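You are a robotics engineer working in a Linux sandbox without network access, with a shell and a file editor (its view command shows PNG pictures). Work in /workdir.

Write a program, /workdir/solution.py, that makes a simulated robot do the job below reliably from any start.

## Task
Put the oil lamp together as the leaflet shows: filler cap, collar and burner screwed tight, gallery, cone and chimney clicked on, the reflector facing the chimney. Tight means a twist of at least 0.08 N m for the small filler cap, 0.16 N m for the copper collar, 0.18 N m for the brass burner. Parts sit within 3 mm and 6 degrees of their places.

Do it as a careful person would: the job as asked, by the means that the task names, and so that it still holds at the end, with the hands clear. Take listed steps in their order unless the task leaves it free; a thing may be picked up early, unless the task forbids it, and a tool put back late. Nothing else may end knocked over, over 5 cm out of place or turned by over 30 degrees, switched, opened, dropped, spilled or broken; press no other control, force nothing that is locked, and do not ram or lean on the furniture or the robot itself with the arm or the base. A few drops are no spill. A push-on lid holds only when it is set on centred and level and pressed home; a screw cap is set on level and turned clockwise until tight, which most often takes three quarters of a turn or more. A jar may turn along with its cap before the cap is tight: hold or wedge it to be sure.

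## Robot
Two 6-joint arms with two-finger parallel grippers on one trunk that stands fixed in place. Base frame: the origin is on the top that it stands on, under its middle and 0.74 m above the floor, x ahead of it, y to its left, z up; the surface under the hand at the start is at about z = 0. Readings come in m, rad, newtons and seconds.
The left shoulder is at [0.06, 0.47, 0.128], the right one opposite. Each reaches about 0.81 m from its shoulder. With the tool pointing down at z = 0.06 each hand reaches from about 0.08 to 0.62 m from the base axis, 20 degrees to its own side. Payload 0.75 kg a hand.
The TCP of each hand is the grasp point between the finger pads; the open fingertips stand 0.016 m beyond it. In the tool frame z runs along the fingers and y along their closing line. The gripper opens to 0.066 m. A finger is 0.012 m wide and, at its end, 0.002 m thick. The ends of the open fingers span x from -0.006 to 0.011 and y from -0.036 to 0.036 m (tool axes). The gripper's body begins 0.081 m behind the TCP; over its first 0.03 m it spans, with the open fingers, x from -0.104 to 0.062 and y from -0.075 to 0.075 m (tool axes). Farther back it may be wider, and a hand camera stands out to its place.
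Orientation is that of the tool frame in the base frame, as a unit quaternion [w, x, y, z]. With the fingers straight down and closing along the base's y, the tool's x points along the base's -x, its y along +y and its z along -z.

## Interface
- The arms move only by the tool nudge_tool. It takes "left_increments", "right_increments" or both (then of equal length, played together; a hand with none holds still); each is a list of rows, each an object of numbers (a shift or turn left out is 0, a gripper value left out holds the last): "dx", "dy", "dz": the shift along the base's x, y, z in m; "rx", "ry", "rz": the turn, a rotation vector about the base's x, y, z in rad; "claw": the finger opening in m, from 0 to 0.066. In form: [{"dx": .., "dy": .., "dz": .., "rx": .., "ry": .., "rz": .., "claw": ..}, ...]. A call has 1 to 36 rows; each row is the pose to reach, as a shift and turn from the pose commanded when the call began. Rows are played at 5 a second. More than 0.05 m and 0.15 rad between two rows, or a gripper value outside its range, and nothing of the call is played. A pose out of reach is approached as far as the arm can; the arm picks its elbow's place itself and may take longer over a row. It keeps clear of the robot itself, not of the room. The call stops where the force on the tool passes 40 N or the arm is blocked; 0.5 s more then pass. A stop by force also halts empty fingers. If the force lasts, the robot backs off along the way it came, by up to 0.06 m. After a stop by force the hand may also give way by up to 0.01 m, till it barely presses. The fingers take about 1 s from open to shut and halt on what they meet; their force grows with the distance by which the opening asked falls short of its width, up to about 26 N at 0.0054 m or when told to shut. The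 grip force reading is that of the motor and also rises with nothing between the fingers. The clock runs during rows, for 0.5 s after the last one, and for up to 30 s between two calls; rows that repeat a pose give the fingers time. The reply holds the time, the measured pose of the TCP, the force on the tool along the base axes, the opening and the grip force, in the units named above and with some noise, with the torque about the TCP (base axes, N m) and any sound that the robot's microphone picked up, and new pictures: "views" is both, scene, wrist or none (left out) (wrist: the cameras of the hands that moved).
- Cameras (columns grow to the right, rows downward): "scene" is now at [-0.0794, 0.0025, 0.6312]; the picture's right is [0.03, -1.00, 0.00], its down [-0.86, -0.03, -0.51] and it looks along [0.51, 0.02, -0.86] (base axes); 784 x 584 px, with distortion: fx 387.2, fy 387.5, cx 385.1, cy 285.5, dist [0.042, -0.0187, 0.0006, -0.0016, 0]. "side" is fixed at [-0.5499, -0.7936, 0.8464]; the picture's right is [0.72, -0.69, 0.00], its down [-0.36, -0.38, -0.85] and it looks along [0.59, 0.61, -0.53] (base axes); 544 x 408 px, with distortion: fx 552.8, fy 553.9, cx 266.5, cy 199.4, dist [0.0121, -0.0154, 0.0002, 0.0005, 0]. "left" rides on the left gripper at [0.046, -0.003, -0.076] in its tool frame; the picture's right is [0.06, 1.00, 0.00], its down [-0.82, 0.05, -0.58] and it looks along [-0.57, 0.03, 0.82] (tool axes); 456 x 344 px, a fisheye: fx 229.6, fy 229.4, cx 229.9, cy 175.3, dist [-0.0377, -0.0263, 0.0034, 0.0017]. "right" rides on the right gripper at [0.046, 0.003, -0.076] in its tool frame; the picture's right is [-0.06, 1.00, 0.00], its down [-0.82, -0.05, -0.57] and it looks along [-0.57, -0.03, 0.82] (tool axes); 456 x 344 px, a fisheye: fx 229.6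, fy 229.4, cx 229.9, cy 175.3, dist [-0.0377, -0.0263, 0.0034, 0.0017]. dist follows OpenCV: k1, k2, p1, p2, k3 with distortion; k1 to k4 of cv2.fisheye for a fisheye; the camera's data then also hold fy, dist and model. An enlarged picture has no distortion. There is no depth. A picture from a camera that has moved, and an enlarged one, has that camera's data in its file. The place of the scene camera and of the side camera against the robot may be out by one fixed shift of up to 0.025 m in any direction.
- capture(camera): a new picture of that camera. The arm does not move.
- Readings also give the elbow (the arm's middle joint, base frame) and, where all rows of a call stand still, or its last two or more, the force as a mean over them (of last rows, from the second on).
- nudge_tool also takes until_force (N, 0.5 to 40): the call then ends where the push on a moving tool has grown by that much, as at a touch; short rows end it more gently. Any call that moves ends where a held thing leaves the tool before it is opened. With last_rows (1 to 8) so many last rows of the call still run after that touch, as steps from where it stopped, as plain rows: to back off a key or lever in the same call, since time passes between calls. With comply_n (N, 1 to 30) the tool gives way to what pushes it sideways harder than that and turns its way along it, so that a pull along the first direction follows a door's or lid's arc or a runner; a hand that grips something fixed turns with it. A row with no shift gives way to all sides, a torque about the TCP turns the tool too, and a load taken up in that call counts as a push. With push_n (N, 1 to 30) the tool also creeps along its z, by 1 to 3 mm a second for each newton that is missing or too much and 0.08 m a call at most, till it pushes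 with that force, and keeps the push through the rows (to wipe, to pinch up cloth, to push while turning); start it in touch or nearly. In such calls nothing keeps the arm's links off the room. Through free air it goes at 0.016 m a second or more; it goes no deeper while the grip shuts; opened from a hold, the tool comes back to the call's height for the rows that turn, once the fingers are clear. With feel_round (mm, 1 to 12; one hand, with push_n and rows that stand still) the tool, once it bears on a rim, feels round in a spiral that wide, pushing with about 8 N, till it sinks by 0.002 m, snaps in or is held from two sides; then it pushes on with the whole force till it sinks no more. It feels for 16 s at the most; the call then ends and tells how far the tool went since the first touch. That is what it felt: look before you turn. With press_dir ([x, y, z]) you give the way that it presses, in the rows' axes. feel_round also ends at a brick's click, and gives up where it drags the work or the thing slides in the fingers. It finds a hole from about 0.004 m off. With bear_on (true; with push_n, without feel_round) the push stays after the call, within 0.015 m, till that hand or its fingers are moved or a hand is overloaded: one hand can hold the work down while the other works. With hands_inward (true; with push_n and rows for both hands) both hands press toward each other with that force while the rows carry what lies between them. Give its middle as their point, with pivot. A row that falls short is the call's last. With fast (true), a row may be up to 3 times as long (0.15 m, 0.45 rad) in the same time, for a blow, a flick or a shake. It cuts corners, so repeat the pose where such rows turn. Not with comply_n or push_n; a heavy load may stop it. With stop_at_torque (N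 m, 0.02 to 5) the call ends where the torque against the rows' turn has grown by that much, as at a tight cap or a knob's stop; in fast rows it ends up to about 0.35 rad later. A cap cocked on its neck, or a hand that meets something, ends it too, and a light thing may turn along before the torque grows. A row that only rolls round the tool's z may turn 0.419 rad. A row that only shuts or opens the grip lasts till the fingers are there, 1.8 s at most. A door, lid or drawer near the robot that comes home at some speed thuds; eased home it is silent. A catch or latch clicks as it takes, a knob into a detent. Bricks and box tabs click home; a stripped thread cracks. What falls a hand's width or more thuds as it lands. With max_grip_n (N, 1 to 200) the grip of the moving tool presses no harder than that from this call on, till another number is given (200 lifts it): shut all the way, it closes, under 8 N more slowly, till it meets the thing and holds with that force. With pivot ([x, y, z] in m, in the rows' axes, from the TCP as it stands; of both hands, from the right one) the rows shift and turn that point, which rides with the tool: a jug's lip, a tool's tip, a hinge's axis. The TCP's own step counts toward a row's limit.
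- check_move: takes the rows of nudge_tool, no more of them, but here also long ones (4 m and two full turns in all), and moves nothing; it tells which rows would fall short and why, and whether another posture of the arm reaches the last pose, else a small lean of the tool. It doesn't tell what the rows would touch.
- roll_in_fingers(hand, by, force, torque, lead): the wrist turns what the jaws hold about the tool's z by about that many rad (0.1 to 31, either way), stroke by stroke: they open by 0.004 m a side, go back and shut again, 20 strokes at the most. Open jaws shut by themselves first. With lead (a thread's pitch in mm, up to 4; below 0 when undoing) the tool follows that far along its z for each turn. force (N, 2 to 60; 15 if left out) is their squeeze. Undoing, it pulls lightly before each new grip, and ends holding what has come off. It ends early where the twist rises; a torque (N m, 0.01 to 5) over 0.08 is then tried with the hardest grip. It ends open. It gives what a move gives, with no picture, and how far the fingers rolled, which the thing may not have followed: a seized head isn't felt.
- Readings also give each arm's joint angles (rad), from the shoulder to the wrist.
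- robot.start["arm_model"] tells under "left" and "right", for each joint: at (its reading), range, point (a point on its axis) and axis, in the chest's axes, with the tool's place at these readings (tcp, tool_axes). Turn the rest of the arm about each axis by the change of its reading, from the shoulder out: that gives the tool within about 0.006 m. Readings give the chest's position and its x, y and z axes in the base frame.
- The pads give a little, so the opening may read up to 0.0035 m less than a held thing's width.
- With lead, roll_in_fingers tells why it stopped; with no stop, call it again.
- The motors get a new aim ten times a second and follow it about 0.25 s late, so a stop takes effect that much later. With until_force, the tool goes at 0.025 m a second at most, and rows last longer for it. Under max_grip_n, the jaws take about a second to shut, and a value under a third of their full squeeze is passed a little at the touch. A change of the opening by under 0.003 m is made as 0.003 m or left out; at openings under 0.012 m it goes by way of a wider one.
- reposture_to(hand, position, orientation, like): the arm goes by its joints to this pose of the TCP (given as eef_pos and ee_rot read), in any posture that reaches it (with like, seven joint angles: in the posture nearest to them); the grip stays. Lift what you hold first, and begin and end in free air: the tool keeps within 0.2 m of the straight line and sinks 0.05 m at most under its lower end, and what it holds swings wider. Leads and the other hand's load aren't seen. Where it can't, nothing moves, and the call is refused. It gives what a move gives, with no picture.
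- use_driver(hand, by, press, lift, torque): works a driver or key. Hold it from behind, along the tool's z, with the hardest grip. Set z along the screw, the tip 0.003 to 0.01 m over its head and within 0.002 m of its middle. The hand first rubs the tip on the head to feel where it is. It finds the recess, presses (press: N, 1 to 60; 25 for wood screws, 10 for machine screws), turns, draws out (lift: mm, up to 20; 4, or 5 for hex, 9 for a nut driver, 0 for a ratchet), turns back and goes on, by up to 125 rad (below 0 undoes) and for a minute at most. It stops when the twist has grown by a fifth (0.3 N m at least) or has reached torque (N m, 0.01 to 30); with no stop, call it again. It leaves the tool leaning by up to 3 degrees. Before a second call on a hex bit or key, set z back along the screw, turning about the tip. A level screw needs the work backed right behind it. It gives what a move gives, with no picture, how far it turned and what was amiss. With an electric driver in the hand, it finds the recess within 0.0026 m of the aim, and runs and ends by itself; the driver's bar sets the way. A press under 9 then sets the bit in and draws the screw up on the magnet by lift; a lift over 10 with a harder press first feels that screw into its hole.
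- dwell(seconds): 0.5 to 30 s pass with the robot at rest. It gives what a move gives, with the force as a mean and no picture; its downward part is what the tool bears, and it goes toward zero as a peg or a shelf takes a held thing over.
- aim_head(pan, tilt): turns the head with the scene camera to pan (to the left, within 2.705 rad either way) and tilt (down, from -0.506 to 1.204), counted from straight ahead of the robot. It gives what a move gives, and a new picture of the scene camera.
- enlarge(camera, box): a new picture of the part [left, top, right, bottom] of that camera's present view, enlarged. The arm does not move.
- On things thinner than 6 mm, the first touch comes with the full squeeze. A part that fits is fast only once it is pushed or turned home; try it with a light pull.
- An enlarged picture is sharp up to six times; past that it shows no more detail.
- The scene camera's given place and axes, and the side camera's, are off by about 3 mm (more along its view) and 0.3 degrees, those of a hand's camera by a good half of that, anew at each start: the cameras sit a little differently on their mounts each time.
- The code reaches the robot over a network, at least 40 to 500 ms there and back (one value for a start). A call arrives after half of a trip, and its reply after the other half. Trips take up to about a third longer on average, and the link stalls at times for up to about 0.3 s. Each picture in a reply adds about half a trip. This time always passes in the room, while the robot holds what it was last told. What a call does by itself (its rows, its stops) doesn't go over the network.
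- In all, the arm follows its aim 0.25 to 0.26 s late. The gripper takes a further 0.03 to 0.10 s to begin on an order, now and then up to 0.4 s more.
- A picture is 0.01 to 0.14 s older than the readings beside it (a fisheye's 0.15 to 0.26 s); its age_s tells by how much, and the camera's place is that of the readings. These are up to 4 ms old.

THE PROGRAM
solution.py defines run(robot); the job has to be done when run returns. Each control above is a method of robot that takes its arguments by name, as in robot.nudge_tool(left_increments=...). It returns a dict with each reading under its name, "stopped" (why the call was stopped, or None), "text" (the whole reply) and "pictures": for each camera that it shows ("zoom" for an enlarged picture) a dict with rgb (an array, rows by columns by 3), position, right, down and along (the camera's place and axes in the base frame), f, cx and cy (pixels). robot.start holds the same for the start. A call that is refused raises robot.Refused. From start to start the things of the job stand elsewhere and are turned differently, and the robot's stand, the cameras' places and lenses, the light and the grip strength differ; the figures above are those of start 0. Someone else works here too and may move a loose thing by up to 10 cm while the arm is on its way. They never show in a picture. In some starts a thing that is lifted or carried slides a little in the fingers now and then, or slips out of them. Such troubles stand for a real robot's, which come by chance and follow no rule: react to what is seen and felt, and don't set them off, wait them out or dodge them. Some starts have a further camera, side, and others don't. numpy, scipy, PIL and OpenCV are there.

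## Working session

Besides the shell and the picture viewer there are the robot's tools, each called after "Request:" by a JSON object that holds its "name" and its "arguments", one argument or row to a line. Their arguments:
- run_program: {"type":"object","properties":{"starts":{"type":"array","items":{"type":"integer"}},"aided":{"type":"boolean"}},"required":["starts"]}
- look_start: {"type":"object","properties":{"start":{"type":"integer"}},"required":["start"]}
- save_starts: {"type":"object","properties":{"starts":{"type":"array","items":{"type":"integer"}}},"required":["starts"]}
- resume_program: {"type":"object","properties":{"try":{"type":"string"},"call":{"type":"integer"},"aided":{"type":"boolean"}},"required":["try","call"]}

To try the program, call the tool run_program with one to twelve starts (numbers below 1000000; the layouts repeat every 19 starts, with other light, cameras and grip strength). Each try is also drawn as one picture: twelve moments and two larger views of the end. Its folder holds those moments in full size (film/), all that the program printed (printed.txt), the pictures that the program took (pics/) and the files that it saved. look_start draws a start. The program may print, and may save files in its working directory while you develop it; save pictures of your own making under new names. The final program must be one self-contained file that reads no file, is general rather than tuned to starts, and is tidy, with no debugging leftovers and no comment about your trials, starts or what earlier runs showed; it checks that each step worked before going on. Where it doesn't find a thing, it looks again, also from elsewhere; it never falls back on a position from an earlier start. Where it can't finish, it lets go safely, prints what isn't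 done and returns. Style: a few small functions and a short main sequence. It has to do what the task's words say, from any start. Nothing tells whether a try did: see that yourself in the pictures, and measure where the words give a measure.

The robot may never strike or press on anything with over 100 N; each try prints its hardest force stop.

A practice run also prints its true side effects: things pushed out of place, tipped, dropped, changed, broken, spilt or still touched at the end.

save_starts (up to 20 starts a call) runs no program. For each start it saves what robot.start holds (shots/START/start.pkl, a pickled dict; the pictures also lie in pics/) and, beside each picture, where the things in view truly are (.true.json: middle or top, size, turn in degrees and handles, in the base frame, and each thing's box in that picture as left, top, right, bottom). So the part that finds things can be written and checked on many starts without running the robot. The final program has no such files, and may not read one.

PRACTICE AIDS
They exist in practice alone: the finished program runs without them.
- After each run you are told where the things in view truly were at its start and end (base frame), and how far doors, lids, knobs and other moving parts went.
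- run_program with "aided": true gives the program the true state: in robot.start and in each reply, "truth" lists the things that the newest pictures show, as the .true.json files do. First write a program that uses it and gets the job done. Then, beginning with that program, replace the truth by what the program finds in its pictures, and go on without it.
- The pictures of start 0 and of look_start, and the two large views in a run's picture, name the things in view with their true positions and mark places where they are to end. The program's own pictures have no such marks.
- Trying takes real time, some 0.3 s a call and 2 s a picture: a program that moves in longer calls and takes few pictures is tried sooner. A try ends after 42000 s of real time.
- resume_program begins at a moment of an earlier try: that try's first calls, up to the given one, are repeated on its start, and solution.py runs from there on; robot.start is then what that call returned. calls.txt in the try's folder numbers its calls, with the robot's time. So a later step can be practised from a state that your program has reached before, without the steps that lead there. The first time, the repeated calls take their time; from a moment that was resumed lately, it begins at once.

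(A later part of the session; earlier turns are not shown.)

Request:
{"name": "run_program", "arguments": {
  "starts": [246,247,248,249,250,251,252,253,254,255,256,257]
}}

```text
start 246: the program ran to its end; ended at 1616 s after 811 calls; force stops 0; side effects: none; picture: runs/075_start246/film.png
truly, at the start (base frame, m): lamp fount middle [0.339, -0.063, 0.033], turned 90.0 degrees; lamp wick middle [0.361, 0.167, 0.056], turned -97.0 degrees; tin reflector middle [0.344, 0.094, 0.097], turned -97.0 degrees; small filler cap middle [0.219, -0.069, 0.01], turned 153.0 degrees; copper collar middle [0.113, 0.034, 0.013], turned -30.0 degrees; brass burner middle [0.257, -0.331, 0.017], turned -85.0 degrees; pronged gallery middle [0.246, -0.212, 0.007], turned 113.0 degrees; flame cone middle [0.39, -0.341, 0.016], turned 91.0 degrees; glass chimney middle [0.056, -0.249, 0.034], turned -159.0 degrees; wick holder middle [0.355, 0.121, 0.023], turned -97.0 degrees; leaflet middle [0.586, -0.046, 0.133], turned -93.0 degrees
truly, at the end (base frame, m): lamp fount middle [0.206, 0.035, 0.033], turned -46.0 degrees; lamp wick middle [0.203, 0.032, 0.064], turned -85.0 degrees; tin reflector middle [0.25, 0.076, 0.106], turned -46.0 degrees; small filler cap middle [0.158, 0.057, 0.062], turned 167.0 degrees; copper collar middle [0.203, 0.031, 0.068], turned 25.0 degrees; brass burner middle [0.205, 0.026, 0.085], turned -71.0 degrees; pronged gallery middle [0.203, 0.031, 0.099], turned 126.0 degrees; flame cone middle [0.203, 0.031, 0.111], turned 140.0 degrees; glass chimney middle [0.203, 0.031, 0.17], turned -27.0 degrees
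The lamp is put together.

start 247: the program ran to its end; ended at 2170 s after 914 calls; force stops 0; side effects: none; picture: runs/075_start247/film.png
truly, at the start (base frame, m): lamp fount middle [0.255, -0.079, 0.033], turned -109.0 degrees; lamp wick middle [0.178, 0.341, 0.056], turned -66.0 degrees; tin reflector middle [0.202, 0.271, 0.097], turned -66.0 degrees; small filler cap middle [0.172, 0.076, 0.01], turned -16.0 degrees; copper collar middle [0.238, 0.122, 0.013], turned -175.0 degrees; brass burner middle [0.142, 0.148, 0.017], turned 111.0 degrees; pronged gallery middle [0.073, -0.173, 0.007], turned -81.0 degrees; flame cone middle [0.352, 0.13, 0.016], turned 43.0 degrees; glass chimney middle [0.31, -0.274, 0.031], turned 11.0 degrees; leaflet middle [0.519, -0.015, 0.133], turned -85.0 degrees; wick holder middle [0.197, 0.299, 0.023], turned -66.0 degrees
truly, at the end (base frame, m): lamp fount middle [0.246, 0.001, 0.033], turned -31.0 degrees; lamp wick middle [0.243, -0.003, 0.063], turned -71.0 degrees; tin reflector middle [0.277, 0.053, 0.106], turned -31.0 degrees; small filler cap middle [0.193, 0.011, 0.062], turned -22.0 degrees; copper collar middle [0.243, -0.003, 0.068], turned 177.0 degrees; brass burner middle [0.243, 0.003, 0.085], turned 95.0 degrees; pronged gallery middle [0.243, -0.003, 0.099], turned -111.0 degrees; flame cone middle [0.243, -0.003, 0.111], turned 51.0 degrees; glass chimney middle [0.243, -0.003, 0.17], turned -24.0 degrees; wick holder middle [0.197, 0.298, 0.023], turned -66.0 degrees; leaflet middle [0.43, -0.781, 0.133], turned 0.0 degrees
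cap: the cap is not where it was
The lamp is put together.

start 248: the program ran to its end; ended at 1846 s after 867 calls; force stops 0; side effects: none; picture: runs/075_start248/film.png
truly, at the start (base frame, m): lamp fount middle [0.161, 0.088, 0.033], turned -124.0 degrees; lamp wick middle [0.299, 0.33, 0.056], turned -80.0 degrees; tin reflector middle [0.305, 0.256, 0.097], turned -80.0 degrees; small filler cap middle [0.184, 0.238, 0.01], turned 98.0 degrees; copper collar middle [0.231, 0.407, 0.013], turned 95.0 degrees; brass burner middle [0.301, 0.112, 0.017], turned -95.0 degrees; pronged gallery middle [0.312, 0.014, 0.007], turned -3.0 degrees; flame cone middle [0.121, -0.197, 0.016], turned -158.0 degrees; glass chimney middle [0.259, -0.123, 0.034], turned -170.0 degrees; wick holder middle [0.307, 0.285, 0.023], turned -80.0 degrees; leaflet middle [0.43, -0.731, 0.133], turned 0.0 degrees; leaflet middle [0.492, 0.126, 0.133], turned -94.0 degrees
truly, at the end (base frame, m): lamp fount middle [0.178, 0.047, 0.033], turned -52.0 degrees; lamp wick middle [0.174, 0.045, 0.063], turned -93.0 degrees; tin reflector middle [0.225, 0.085, 0.106], turned -52.0 degrees; small filler cap middle [0.133, 0.075, 0.062], turned 62.0 degrees; copper collar middle [0.175, 0.045, 0.068], turned 3.0 degrees; brass burner middle [0.176, 0.039, 0.085], turned -73.0 degrees; pronged gallery middle [0.175, 0.045, 0.099], turned -34.0 degrees; flame cone middle [0.175, 0.045, 0.111], turned -160.0 degrees; glass chimney middle [0.175, 0.045, 0.17], turned -138.0 degrees; leaflet middle [0.43, -0.731, 0.133], turned 0.0 degrees; wick holder middle [0.308, 0.284, 0.023], turned -80.0 degrees
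The lamp is put together.

start 249: the program ran to its end; ended at 1642 s after 771 calls; force stops 0; side effects: none; picture: runs/075_start249/film.png
truly, at the start (base frame, m): lamp fount middle [0.216, 0.084, 0.033], turned -7.0 degrees; lamp wick middle [0.301, 0.363, 0.056], turned -82.0 degrees; tin reflector middle [0.304, 0.289, 0.097], turned -82.0 degrees; small filler cap middle [0.347, -0.028, 0.01], turned -5.0 degrees; copper collar middle [0.121, 0.225, 0.013], turned 107.0 degrees; brass burner middle [0.242, -0.245, 0.017], turned -119.0 degrees; pronged gallery middle [0.183, -0.128, 0.007], turned 7.0 degrees; flame cone middle [0.303, -0.134, 0.016], turned 168.0 degrees; glass chimney middle [0.413, -0.336, 0.031], turned -56.0 degrees; leaflet middle [0.535, 0.038, 0.133], turned -78.0 degrees; wick holder middle [0.307, 0.317, 0.023], turned -82.0 degrees
truly, at the end (base frame, m): lamp fount middle [0.183, 0.039, 0.033], turned -38.0 degrees; lamp wick middle [0.18, 0.036, 0.064], turned -85.0 degrees; tin reflector middle [0.22, 0.087, 0.106], turned -38.0 degrees; small filler cap middle [0.132, 0.055, 0.062], turned -18.0 degrees; copper collar middle [0.18, 0.036, 0.068], turned 109.0 degrees; brass burner middle [0.177, 0.031, 0.085], turned -122.0 degrees; pronged gallery middle [0.18, 0.036, 0.099], turned 5.0 degrees; flame cone middle [0.18, 0.036, 0.111], turned -167.0 degrees; glass chimney middle [0.18, 0.036, 0.17], turned -11.0 degrees; wick holder middle [0.306, 0.317, 0.023], turned -82.0 degrees; leaflet middle [0.48, -0.781, 0.133], turned 0.0 degrees
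The lamp is put together.

start 250: the program ran to its end; ended at 1963 s after 835 calls; force stops 0; side effects: none; picture: runs/075_start250/film.png
truly, at the start (base frame, m): lamp fount middle [0.236, -0.032, 0.033], turned -129.0 degrees; lamp wick middle [0.3, 0.214, 0.056], turned -90.0 degrees; tin reflector middle [0.293, 0.14, 0.097], turned -90.0 degrees; small filler cap middle [0.185, 0.182, 0.01], turned 163.0 degrees; copper collar middle [0.204, 0.243, 0.013], turned -18.0 degrees; brass burner middle [-0.001, -0.124, 0.017], turned 149.0 degrees; pronged gallery middle [0.27, -0.252, 0.007], turned -78.0 degrees; flame cone middle [0.083, -0.249, 0.016], turned 136.0 degrees; glass chimney middle [0.38, -0.249, 0.031], turned -34.0 degrees; wick holder middle [0.3, 0.167, 0.023], turned -90.0 degrees; leaflet middle [0.568, -0.128, 0.133], turned -100.0 degrees
truly, at the end (base frame, m): lamp fount middle [0.206, -0.032, 0.033], turned -50.0 degrees; lamp wick middle [0.203, -0.034, 0.063], turned -63.0 degrees; tin reflector middle [0.252, 0.008, 0.106], turned -50.0 degrees; small filler cap middle [0.16, -0.005, 0.062], turned 173.0 degrees; copper collar middle [0.203, -0.034, 0.068], turned 71.0 degrees; brass burner middle [0.2, -0.04, 0.085], turned -114.0 degrees; pronged gallery middle [0.203, -0.034, 0.099], turned -26.0 degrees; flame cone middle [0.203, -0.034, 0.111], turned 127.0 degrees; glass chimney middle [0.203, -0.034, 0.17], turned -50.0 degrees; wick holder middle [0.299, 0.168, 0.023], turned -90.0 degrees
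The lamp is put together.

start 251: the program ran to its end; ended at 1813 s after 847 calls; force stops 0; side effects: none; picture: runs/075_start251/film.png
truly, at the start (base frame, m): lamp fount middle [0.321, 0.023, 0.033], turned -66.0 degrees; lamp wick middle [0.267, 0.298, 0.056], turned -121.0 degrees; tin reflector middle [0.222, 0.238, 0.097], turned -121.0 degrees; small filler cap middle [0.13, 0.195, 0.01], turned 35.0 degrees; copper collar middle [0.369, 0.164, 0.013], turned 131.0 degrees; brass burner middle [0.101, -0.249, 0.017], turned 29.0 degrees; pronged gallery middle [0.212, -0.356, 0.007], turned -21.0 degrees; flame cone middle [0.176, -0.055, 0.016], turned 71.0 degrees; glass chimney middle [0.334, -0.226, 0.034], turned 167.0 degrees; wick holder middle [0.242, 0.258, 0.023], turned -121.0 degrees; leaflet middle [0.589, -0.006, 0.133], turned -86.0 degrees
truly, at the end (base frame, m): lamp fount middle [0.285, 0.007, 0.033], turned -50.0 degrees; lamp wick middle [0.282, 0.004, 0.064], turned -12.0 degrees; tin reflector middle [0.332, 0.045, 0.106], turned -50.0 degrees; small filler cap middle [0.239, 0.033, 0.062], turned 83.0 degrees; copper collar middle [0.282, 0.004, 0.068], turned 97.0 degrees; brass burner middle [0.288, 0.005, 0.085], turned 6.0 degrees; pronged gallery middle [0.282, 0.004, 0.099], turned 16.0 degrees; flame cone middle [0.282, 0.004, 0.111], turned 139.0 degrees; glass chimney middle [0.282, 0.004, 0.17], turned -46.0 degrees; wick holder middle [0.243, 0.258, 0.023], turned -121.0 degrees; leaflet middle [0.48, -0.831, 0.133], turned 0.0 degrees
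fount: the left hand was stopped: stopped in row 7 (left hand): the held thing left the tool; the commanded pose is now the measured one
fount: the left hand was stopped: stopped in row 12 (left hand): the held thing left the tool; the commanded pose is now the measured one
The lamp is put together.

start 252: the program ran to its end; ended at 2346 s after 1105 calls; force stops 0; side effects: none; picture: runs/075_start252/film.png
truly, at the start (base frame, m): lamp fount middle [0.234, 0.051, 0.033], turned -109.0 degrees; lamp wick middle [0.201, 0.326, 0.056], turned -52.0 degrees; tin reflector middle [0.241, 0.264, 0.097], turned -52.0 degrees; small filler cap middle [0.074, 0.264, 0.01], turned 105.0 degrees; copper collar middle [0.388, 0.277, 0.013], turned 73.0 degrees; brass burner middle [0.156, -0.124, 0.017], turned -111.0 degrees; pronged gallery middle [0.427, -0.298, 0.007], turned 64.0 degrees; flame cone middle [0.382, 0.074, 0.016], turned 132.0 degrees; glass chimney middle [0.259, -0.222, 0.031], turned -162.0 degrees; wick holder middle [0.23, 0.29, 0.023], turned -52.0 degrees; leaflet middle [0.551, 0.107, 0.133], turned -91.0 degrees
truly, at the end (base frame, m): lamp fount middle [0.221, 0.034, 0.033], turned -46.0 degrees; lamp wick middle [0.218, 0.031, 0.064], turned -17.0 degrees; tin reflector middle [0.263, 0.076, 0.106], turned -46.0 degrees; small filler cap middle [0.172, 0.057, 0.062], turned 122.0 degrees; copper collar middle [0.217, 0.031, 0.068], turned 45.0 degrees; brass burner middle [0.212, 0.027, 0.085], turned -146.0 degrees; pronged gallery middle [0.217, 0.031, 0.099], turned 117.0 degrees; flame cone middle [0.217, 0.031, 0.111], turned 94.0 degrees; glass chimney middle [0.217, 0.031, 0.17], turned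 -15.0 degrees; wick holder middle [0.231, 0.288, 0.023], turned -52.0 degrees; leaflet middle [0.48, -0.781, 0.133], turned 0.0 degrees
The lamp is put together.

start 253: the program ran to its end; ended at 1601 s after 845 calls; force stops 0; side effects: none; picture: runs/075_start253/film.png
truly, at the start (base frame, m): lamp fount middle [0.233, 0.065, 0.033], turned 15.0 degrees; lamp wick middle [0.346, 0.35, 0.056], turned -96.0 degrees; tin reflector middle [0.332, 0.277, 0.097], turned -96.0 degrees; small filler cap middle [0.084, 0.06, 0.01], turned -68.0 degrees; copper collar middle [0.08, 0.236, 0.013], turned 4.0 degrees; brass burner middle [0.12, -0.168, 0.017], turned -132.0 degrees; pronged gallery middle [0.223, -0.139, 0.007], turned -116.0 degrees; flame cone middle [0.312, -0.082, 0.016], turned 86.0 degrees; glass chimney middle [0.33, -0.319, 0.034], turned -85.0 degrees; wick holder middle [0.341, 0.304, 0.023], turned -96.0 degrees; leaflet middle [0.514, -0.014, 0.133], turned -82.0 degrees
truly, at the end (base frame, m): lamp fount middle [0.228, 0.028, 0.033], turned -26.0 degrees; lamp wick middle [0.226, 0.025, 0.064], turned -8.0 degrees; tin reflector middle [0.256, 0.084, 0.107], turned -27.0 degrees; small filler cap middle [0.175, 0.034, 0.062], turned 161.0 degrees; copper collar middle [0.226, 0.024, 0.068], turned 35.0 degrees; brass burner middle [0.221, 0.021, 0.085], turned -149.0 degrees; pronged gallery middle [0.226, 0.024, 0.099], turned -101.0 degrees; flame cone middle [0.226, 0.024, 0.111], turned 118.0 degrees; glass chimney middle [0.226, 0.024, 0.17], turned -51.0 degrees; wick holder middle [0.341, 0.304, 0.023], turned -96.0 degrees; leaflet middle [0.48, -0.781, 0.133], turned 0.0 degrees
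fount: the left hand was stopped: stopped in row 13 (left hand): the held thing left the tool; the commanded pose is now the measured one
collar: the left hand was stopped: stopped in row 9 (left hand): the held thing left the tool; the commanded pose is now the measured one
The lamp is put together.

start 254: the program ran to its end; ended at 1534 s after 789 calls; force stops 0; side effects: none; picture: runs/075_start254/film.png
truly, at the start (base frame, m): lamp fount middle [0.36, -0.001, 0.033], turned 23.0 degrees; lamp wick middle [0.301, 0.274, 0.056], turned -95.0 degrees; tin reflector middle [0.288, 0.201, 0.097], turned -95.0 degrees; small filler cap middle [0.221, 0.354, 0.01], turned 169.0 degrees; copper collar middle [0.462, 0.318, 0.013], turned -49.0 degrees; brass burner middle [0.249, -0.163, 0.017], turned -102.0 degrees; pronged gallery middle [0.18, -0.026, 0.007], turned 70.0 degrees; flame cone middle [0.467, -0.14, 0.016], turned 102.0 degrees; glass chimney middle [0.252, -0.274, 0.034], turned -162.0 degrees; wick holder middle [0.297, 0.228, 0.023], turned -95.0 degrees; leaflet middle [0.628, 0.079, 0.133], turned -86.0 degrees
truly, at the end (base frame, m): lamp fount middle [0.312, -0.005, 0.033], turned -48.0 degrees; lamp wick middle [0.309, -0.007, 0.064], turned -69.0 degrees; tin reflector middle [0.356, 0.035, 0.106], turned -48.0 degrees; small filler cap middle [0.264, 0.02, 0.062], turned 81.0 degrees; copper collar middle [0.308, -0.008, 0.068], turned -158.0 degrees; brass burner middle [0.304, -0.012, 0.085], turned -130.0 degrees; pronged gallery middle [0.308, -0.008, 0.099], turned 164.0 degrees; flame cone middle [0.308, -0.008, 0.111], turned 124.0 degrees; glass chimney middle [0.308, -0.008, 0.17],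 turned -48.0 degrees; wick holder middle [0.296, 0.228, 0.023], turned -95.0 degrees; leaflet middle [0.53, -0.731, 0.133], turned 0.0 degrees
The lamp is put together.

start 255: the program ran to its end; ended at 2121 s after 997 calls; force stops 0; side effects: none; picture: runs/075_start255/film.png
truly, at the start (base frame, m): lamp fount middle [0.296, -0.066, 0.033], turned -74.0 degrees; lamp wick middle [0.289, 0.193, 0.056], turned -84.0 degrees; tin reflector middle [0.29, 0.118, 0.097], turned -84.0 degrees; small filler cap middle [0.183, 0.336, 0.01], turned 61.0 degrees; copper collar middle [0.299, 0.283, 0.013], turned 80.0 degrees; brass burner middle [0.047, -0.118, 0.017], turned 143.0 degrees; pronged gallery middle [0.177, -0.369, 0.007], turned 45.0 degrees; flame cone middle [0.122, -0.157, 0.016], turned 11.0 degrees; glass chimney middle [0.352, -0.343, 0.034], turned -78.0 degrees; wick holder middle [0.294, 0.146, 0.023], turned -84.0 degrees; leaflet middle [0.566, -0.103, 0.133], turned -98.0 degrees
truly, at the end (base frame, m): lamp fount middle [0.188, -0.031, 0.033], turned -44.0 degrees; lamp wick middle [0.185, -0.033, 0.064], turned -41.0 degrees; tin reflector middle [0.23, 0.012, 0.106], turned -44.0 degrees; small filler cap middle [0.14, -0.01, 0.062], turned 18.0 degrees; copper collar middle [0.185, -0.034, 0.068], turned -64.0 degrees; brass burner middle [0.183, -0.04, 0.085], turned -109.0 degrees; pronged gallery middle [0.185, -0.034, 0.099], turned 88.0 degrees; flame cone middle [0.185, -0.034, 0.111], turned -32.0 degrees; glass chimney middle [0.185, -0.034, 0.17], turned 177.0 degrees; leaflet middle [0.48, -0.831, 0.133], turned 0.0 degrees
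The lamp is put together.

start 256: the program ran to its end; ended at 2018 s after 874 calls; force stops 0; side effects: none; picture: runs/075_start256/film.png
truly, at the start (base frame, m): lamp fount middle [0.334, 0.103, 0.033], turned -48.0 degrees; lamp wick middle [0.39, 0.365, 0.056], turned -73.0 degrees; tin reflector middle [0.404, 0.292, 0.097], turned -73.0 degrees; small filler cap middle [0.112, 0.175, 0.01], turned -64.0 degrees; copper collar middle [0.079, 0.264, 0.013], turned -71.0 degrees; brass burner middle [0.391, -0.109, 0.017], turned 27.0 degrees; pronged gallery middle [0.22, -0.064, 0.007], turned 153.0 degrees; flame cone middle [0.246, -0.17, 0.016], turned -2.0 degrees; glass chimney middle [0.358, -0.26, 0.034], turned 124.0 degrees; wick holder middle [0.403, 0.321, 0.023], turned -73.0 degrees; leaflet middle [0.602, -0.006, 0.133], turned -96.0 degrees
truly, at the end (base frame, m): lamp fount middle [0.162, 0.048, 0.033], turned -55.0 degrees; lamp wick middle [0.158, 0.046, 0.064], turned -15.0 degrees; tin reflector middle [0.212, 0.082, 0.106], turned -55.0 degrees; small filler cap middle [0.118, 0.079, 0.062], turned -77.0 degrees; copper collar middle [0.158, 0.045, 0.068], turned -67.0 degrees; brass burner middle [0.161, 0.05, 0.085], turned 58.0 degrees; pronged gallery middle [0.158, 0.045, 0.099], turned 156.0 degrees; flame cone middle [0.158, 0.045, 0.111], turned 20.0 degrees; glass chimney middle [0.158, 0.045, 0.17], turned -145.0 degrees; wick holder middle [0.402, 0.32, 0.023], turned -73.0 degrees; leaflet middle [0.53, -0.731, 0.133], turned 0.0 degrees
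collar: the collar is not where it was
The lamp is put together.

start 257: the program ran to its end; ended at 1679 s after 773 calls; force stops 0; side effects: none; picture: runs/075_start257/film.png
truly, at the start (base frame, m): lamp fount middle [0.247, 0.004, 0.033], turned -60.0 degrees; lamp wick middle [0.298, 0.302, 0.056], turned -100.0 degrees; tin reflector middle [0.278, 0.23, 0.097], turned -100.0 degrees; small filler cap middle [0.054, 0.309, 0.01], turned 0.0 degrees; copper collar middle [0.111, 0.171, 0.013], turned 125.0 degrees; brass burner middle [0.079, -0.182, 0.017], turned -37.0 degrees; pronged gallery middle [0.181, -0.176, 0.007], turned 125.0 degrees; flame cone middle [0.151, -0.294, 0.016], turned 128.0 degrees; glass chimney middle [0.354, -0.219, 0.031], turned -108.0 degrees; leaflet middle [0.497, 0.129, 0.133], turned -101.0 degrees; wick holder middle [0.29, 0.256, 0.023], turned -100.0 degrees
truly, at the end (base frame, m): lamp fount middle [0.236, 0.011, 0.033], turned -38.0 degrees; lamp wick middle [0.233, 0.008, 0.063], turned -48.0 degrees; tin reflector middle [0.273, 0.059, 0.106], turned -38.0 degrees; small filler cap middle [0.185, 0.028, 0.062], turned -13.0 degrees; copper collar middle [0.233, 0.008, 0.068], turned 147.0 degrees; brass burner middle [0.235, 0.002, 0.085], turned -73.0 degrees; pronged gallery middle [0.233, 0.008, 0.099], turned 131.0 degrees; flame cone middle [0.233, 0.008, 0.111], turned 130.0 degrees; glass chimney middle [0.233, 0.008, 0.17], turned -57.0 degrees; wick holder middle [0.289, 0.256, 0.023], turned -100.0 degrees; leaflet middle [0.48, -0.781, 0.133], turned 0.0 degrees
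The lamp is put together.
```

```bash
cd /workdir && head -c 600 runs/075_start253/calls.txt; echo; grep -m3 -i "torque" runs/075_start253/calls.txt | cut -c1-300; for d in runs/075_*; do echo "$d snap $(grep -ci snap $d/calls.txt) thud $(grep -ci thud $d/calls.txt) crack $(grep -ci crack $d/calls.txt) left $(grep -c 'left the tool' $d/calls.txt) torque $(grep -c 'torque grew' $d/calls.txt)"; done; grep -i -E "thud|left the tool" runs/075_*/calls.txt | cut -c1-260; cmp solution.py hist/075.py && echo same
```

```text
1 2.8 s nudge_tool
2 3.6 s reposture_to
3 7.4 s nudge_tool
4 8.2 s reposture_to
5 8.2 s capture
6 8.4 s enlarge
7 11.4 s enlarge
8 12.8 s enlarge
9 13.3 s enlarge
10 13.6 s enlarge
11 14.9 s enlarge
12 15.3 s enlarge
13 15.6 s enlarge
14 15.9 s enlarge
15 22.9 s nudge_tool
16 22.9 s enlarge
17 27.6 s nudge_tool
18 27.7 s enlarge
19 32.1 s nudge_tool
20 32.1 s enlarge
21 34.7 s nudge_tool
22 34.7 s enlarge
23 38.7 s nudge_tool
24 38.8 s enlarge
25 42.8 s nudge_tool
26 42.9 s enlarge
27 46.7 s nudge_tool
28 46.7 s enlarge
29 52.1 s nudge_tool
30 52.8 s reposture_to
31 57.8 s nudge_tool
32 57.8 s
runs/075_start246 snap 0 thud 0 crack 0 left 0 torque 0
runs/075_start247 snap 0 thud 0 crack 0 left 0 torque 0
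runs/075_start248 snap 0 thud 0 crack 0 left 0 torque 0
runs/075_start249 snap 0 thud 0 crack 0 left 0 torque 0
runs/075_start250 snap 0 thud 0 crack 0 left 0 torque 0
runs/075_start251 snap 0 thud 0 crack 0 left 0 torque 0
runs/075_start252 snap 0 thud 0 crack 0 left 0 torque 0
runs/075_start253 snap 0 thud 0 crack 0 left 0 torque 0
runs/075_start254 snap 0 thud 0 crack 0 left 0 torque 0
runs/075_start255 snap 0 thud 0 crack 0 left 0 torque 0
runs/075_start256 snap 0 thud 0 crack 0 left 0 torque 0
runs/075_start257 snap 0 thud 0 crack 0 left 0 torque 0
same
```

View /workdir/runs/075_start253/film.png

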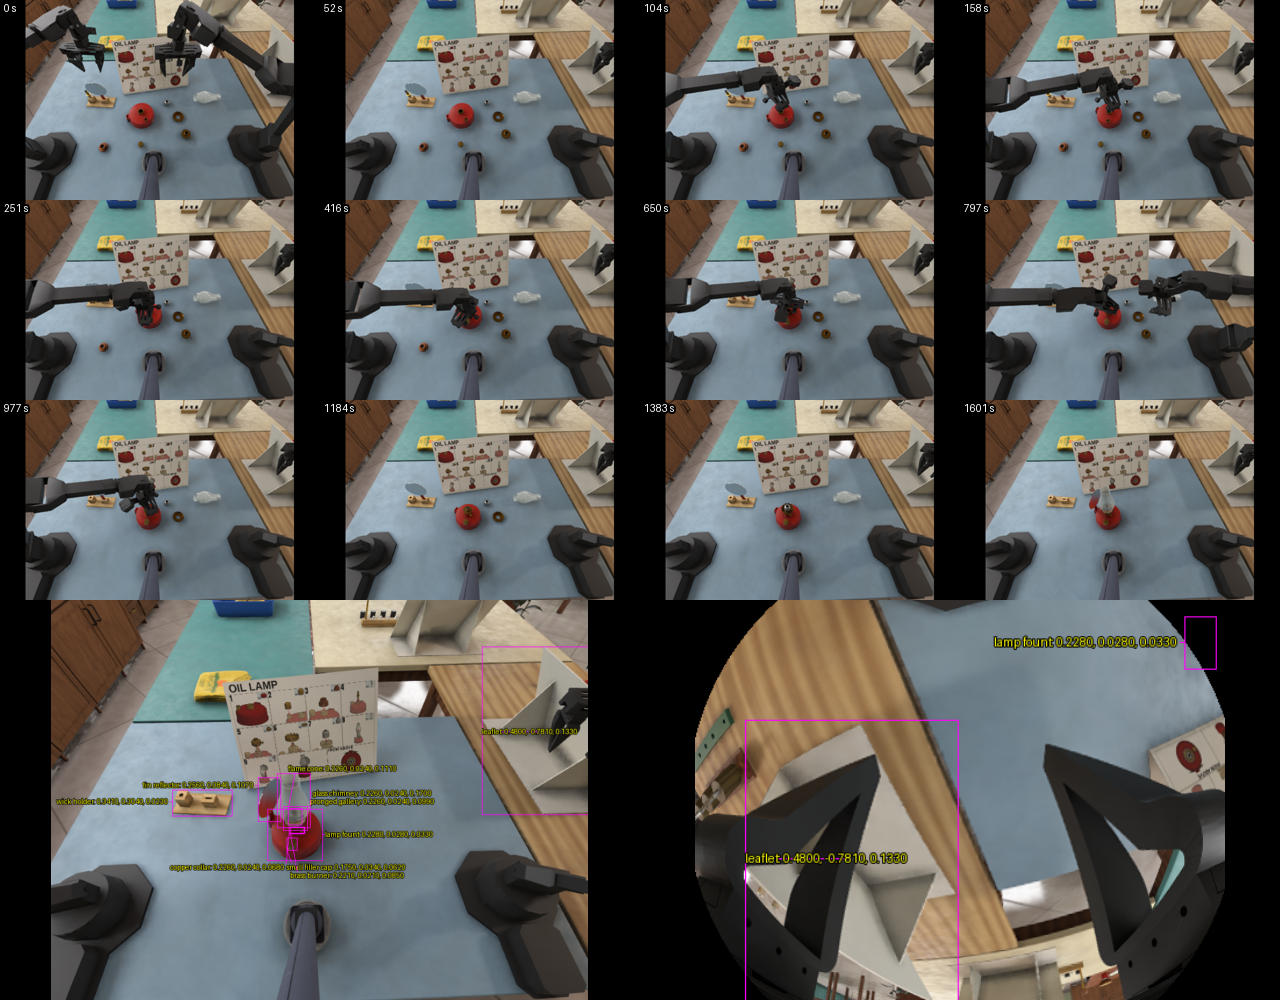

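```bash
cd /workdir && python -m py_compile solution.py && sed -n 1,28p solution.py && echo ... && grep -n -E "open\(|pickle|truth|imwrite|imread|np\.load|note\(|show\(|keep\(|\btr\(|TODO|debug|trial|start [0-9]|runs/" solution.py; grep -n "print(" solution.py; tail -14 solution.py; cmp solution.py hist/075.py && echo "same as the tested file"
```

```text
"""Puts the oil lamp together in the leaflet's order.

Things are found by colour and measured by fitting models of their shapes to the edges in the pictures. Views of the
fount calibrate the arms and cameras. One hand sets each part on while the other watches; the part is then screwed
till the torque stops the wrist, or pressed till it clicks, and looked at once more. The main sequence is run, at the end.
"""
from contextlib import suppress
from dataclasses import dataclass, field
from functools import cached_property
from itertools import combinations, islice, product

import cv2
import numpy as np
from scipy.optimize import least_squares
from scipy.sparse.csgraph import dijkstra
from scipy.spatial.distance import cdist
from scipy.spatial.transform import Rotation

MM = 0.001
DEG = np.pi / 180
UP = np.array([0.0, 0.0, 1.0])


class Trouble(Exception):
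    """A step did not come out as it should."""


# ---------------------------------------------------------------- poses
...
1869:            print(f"{name}: {trouble}")
1896:        print("The lamp is put together.")
1899:        print(f"Stopped: {trouble}. Not done: {', '.join(name for name in ORDER if name not in room.mounted)}.")


def run(robot):
    room = Room(robot)
    eyes = Eyes(room)
    try:
        keep_trying(room, eyes, calibrate, "fount")
        keep_trying(room, eyes, set_out, "fount")
        for name in ORDER:
            keep_trying(room, eyes, fit_part, name)
        print("The lamp is put together.")
    except Trouble as trouble:
        give_up(room)
        print(f"Stopped: {trouble}. Not done: {', '.join(name for name in ORDER if name not in room.mounted)}.")
same as the tested file
```

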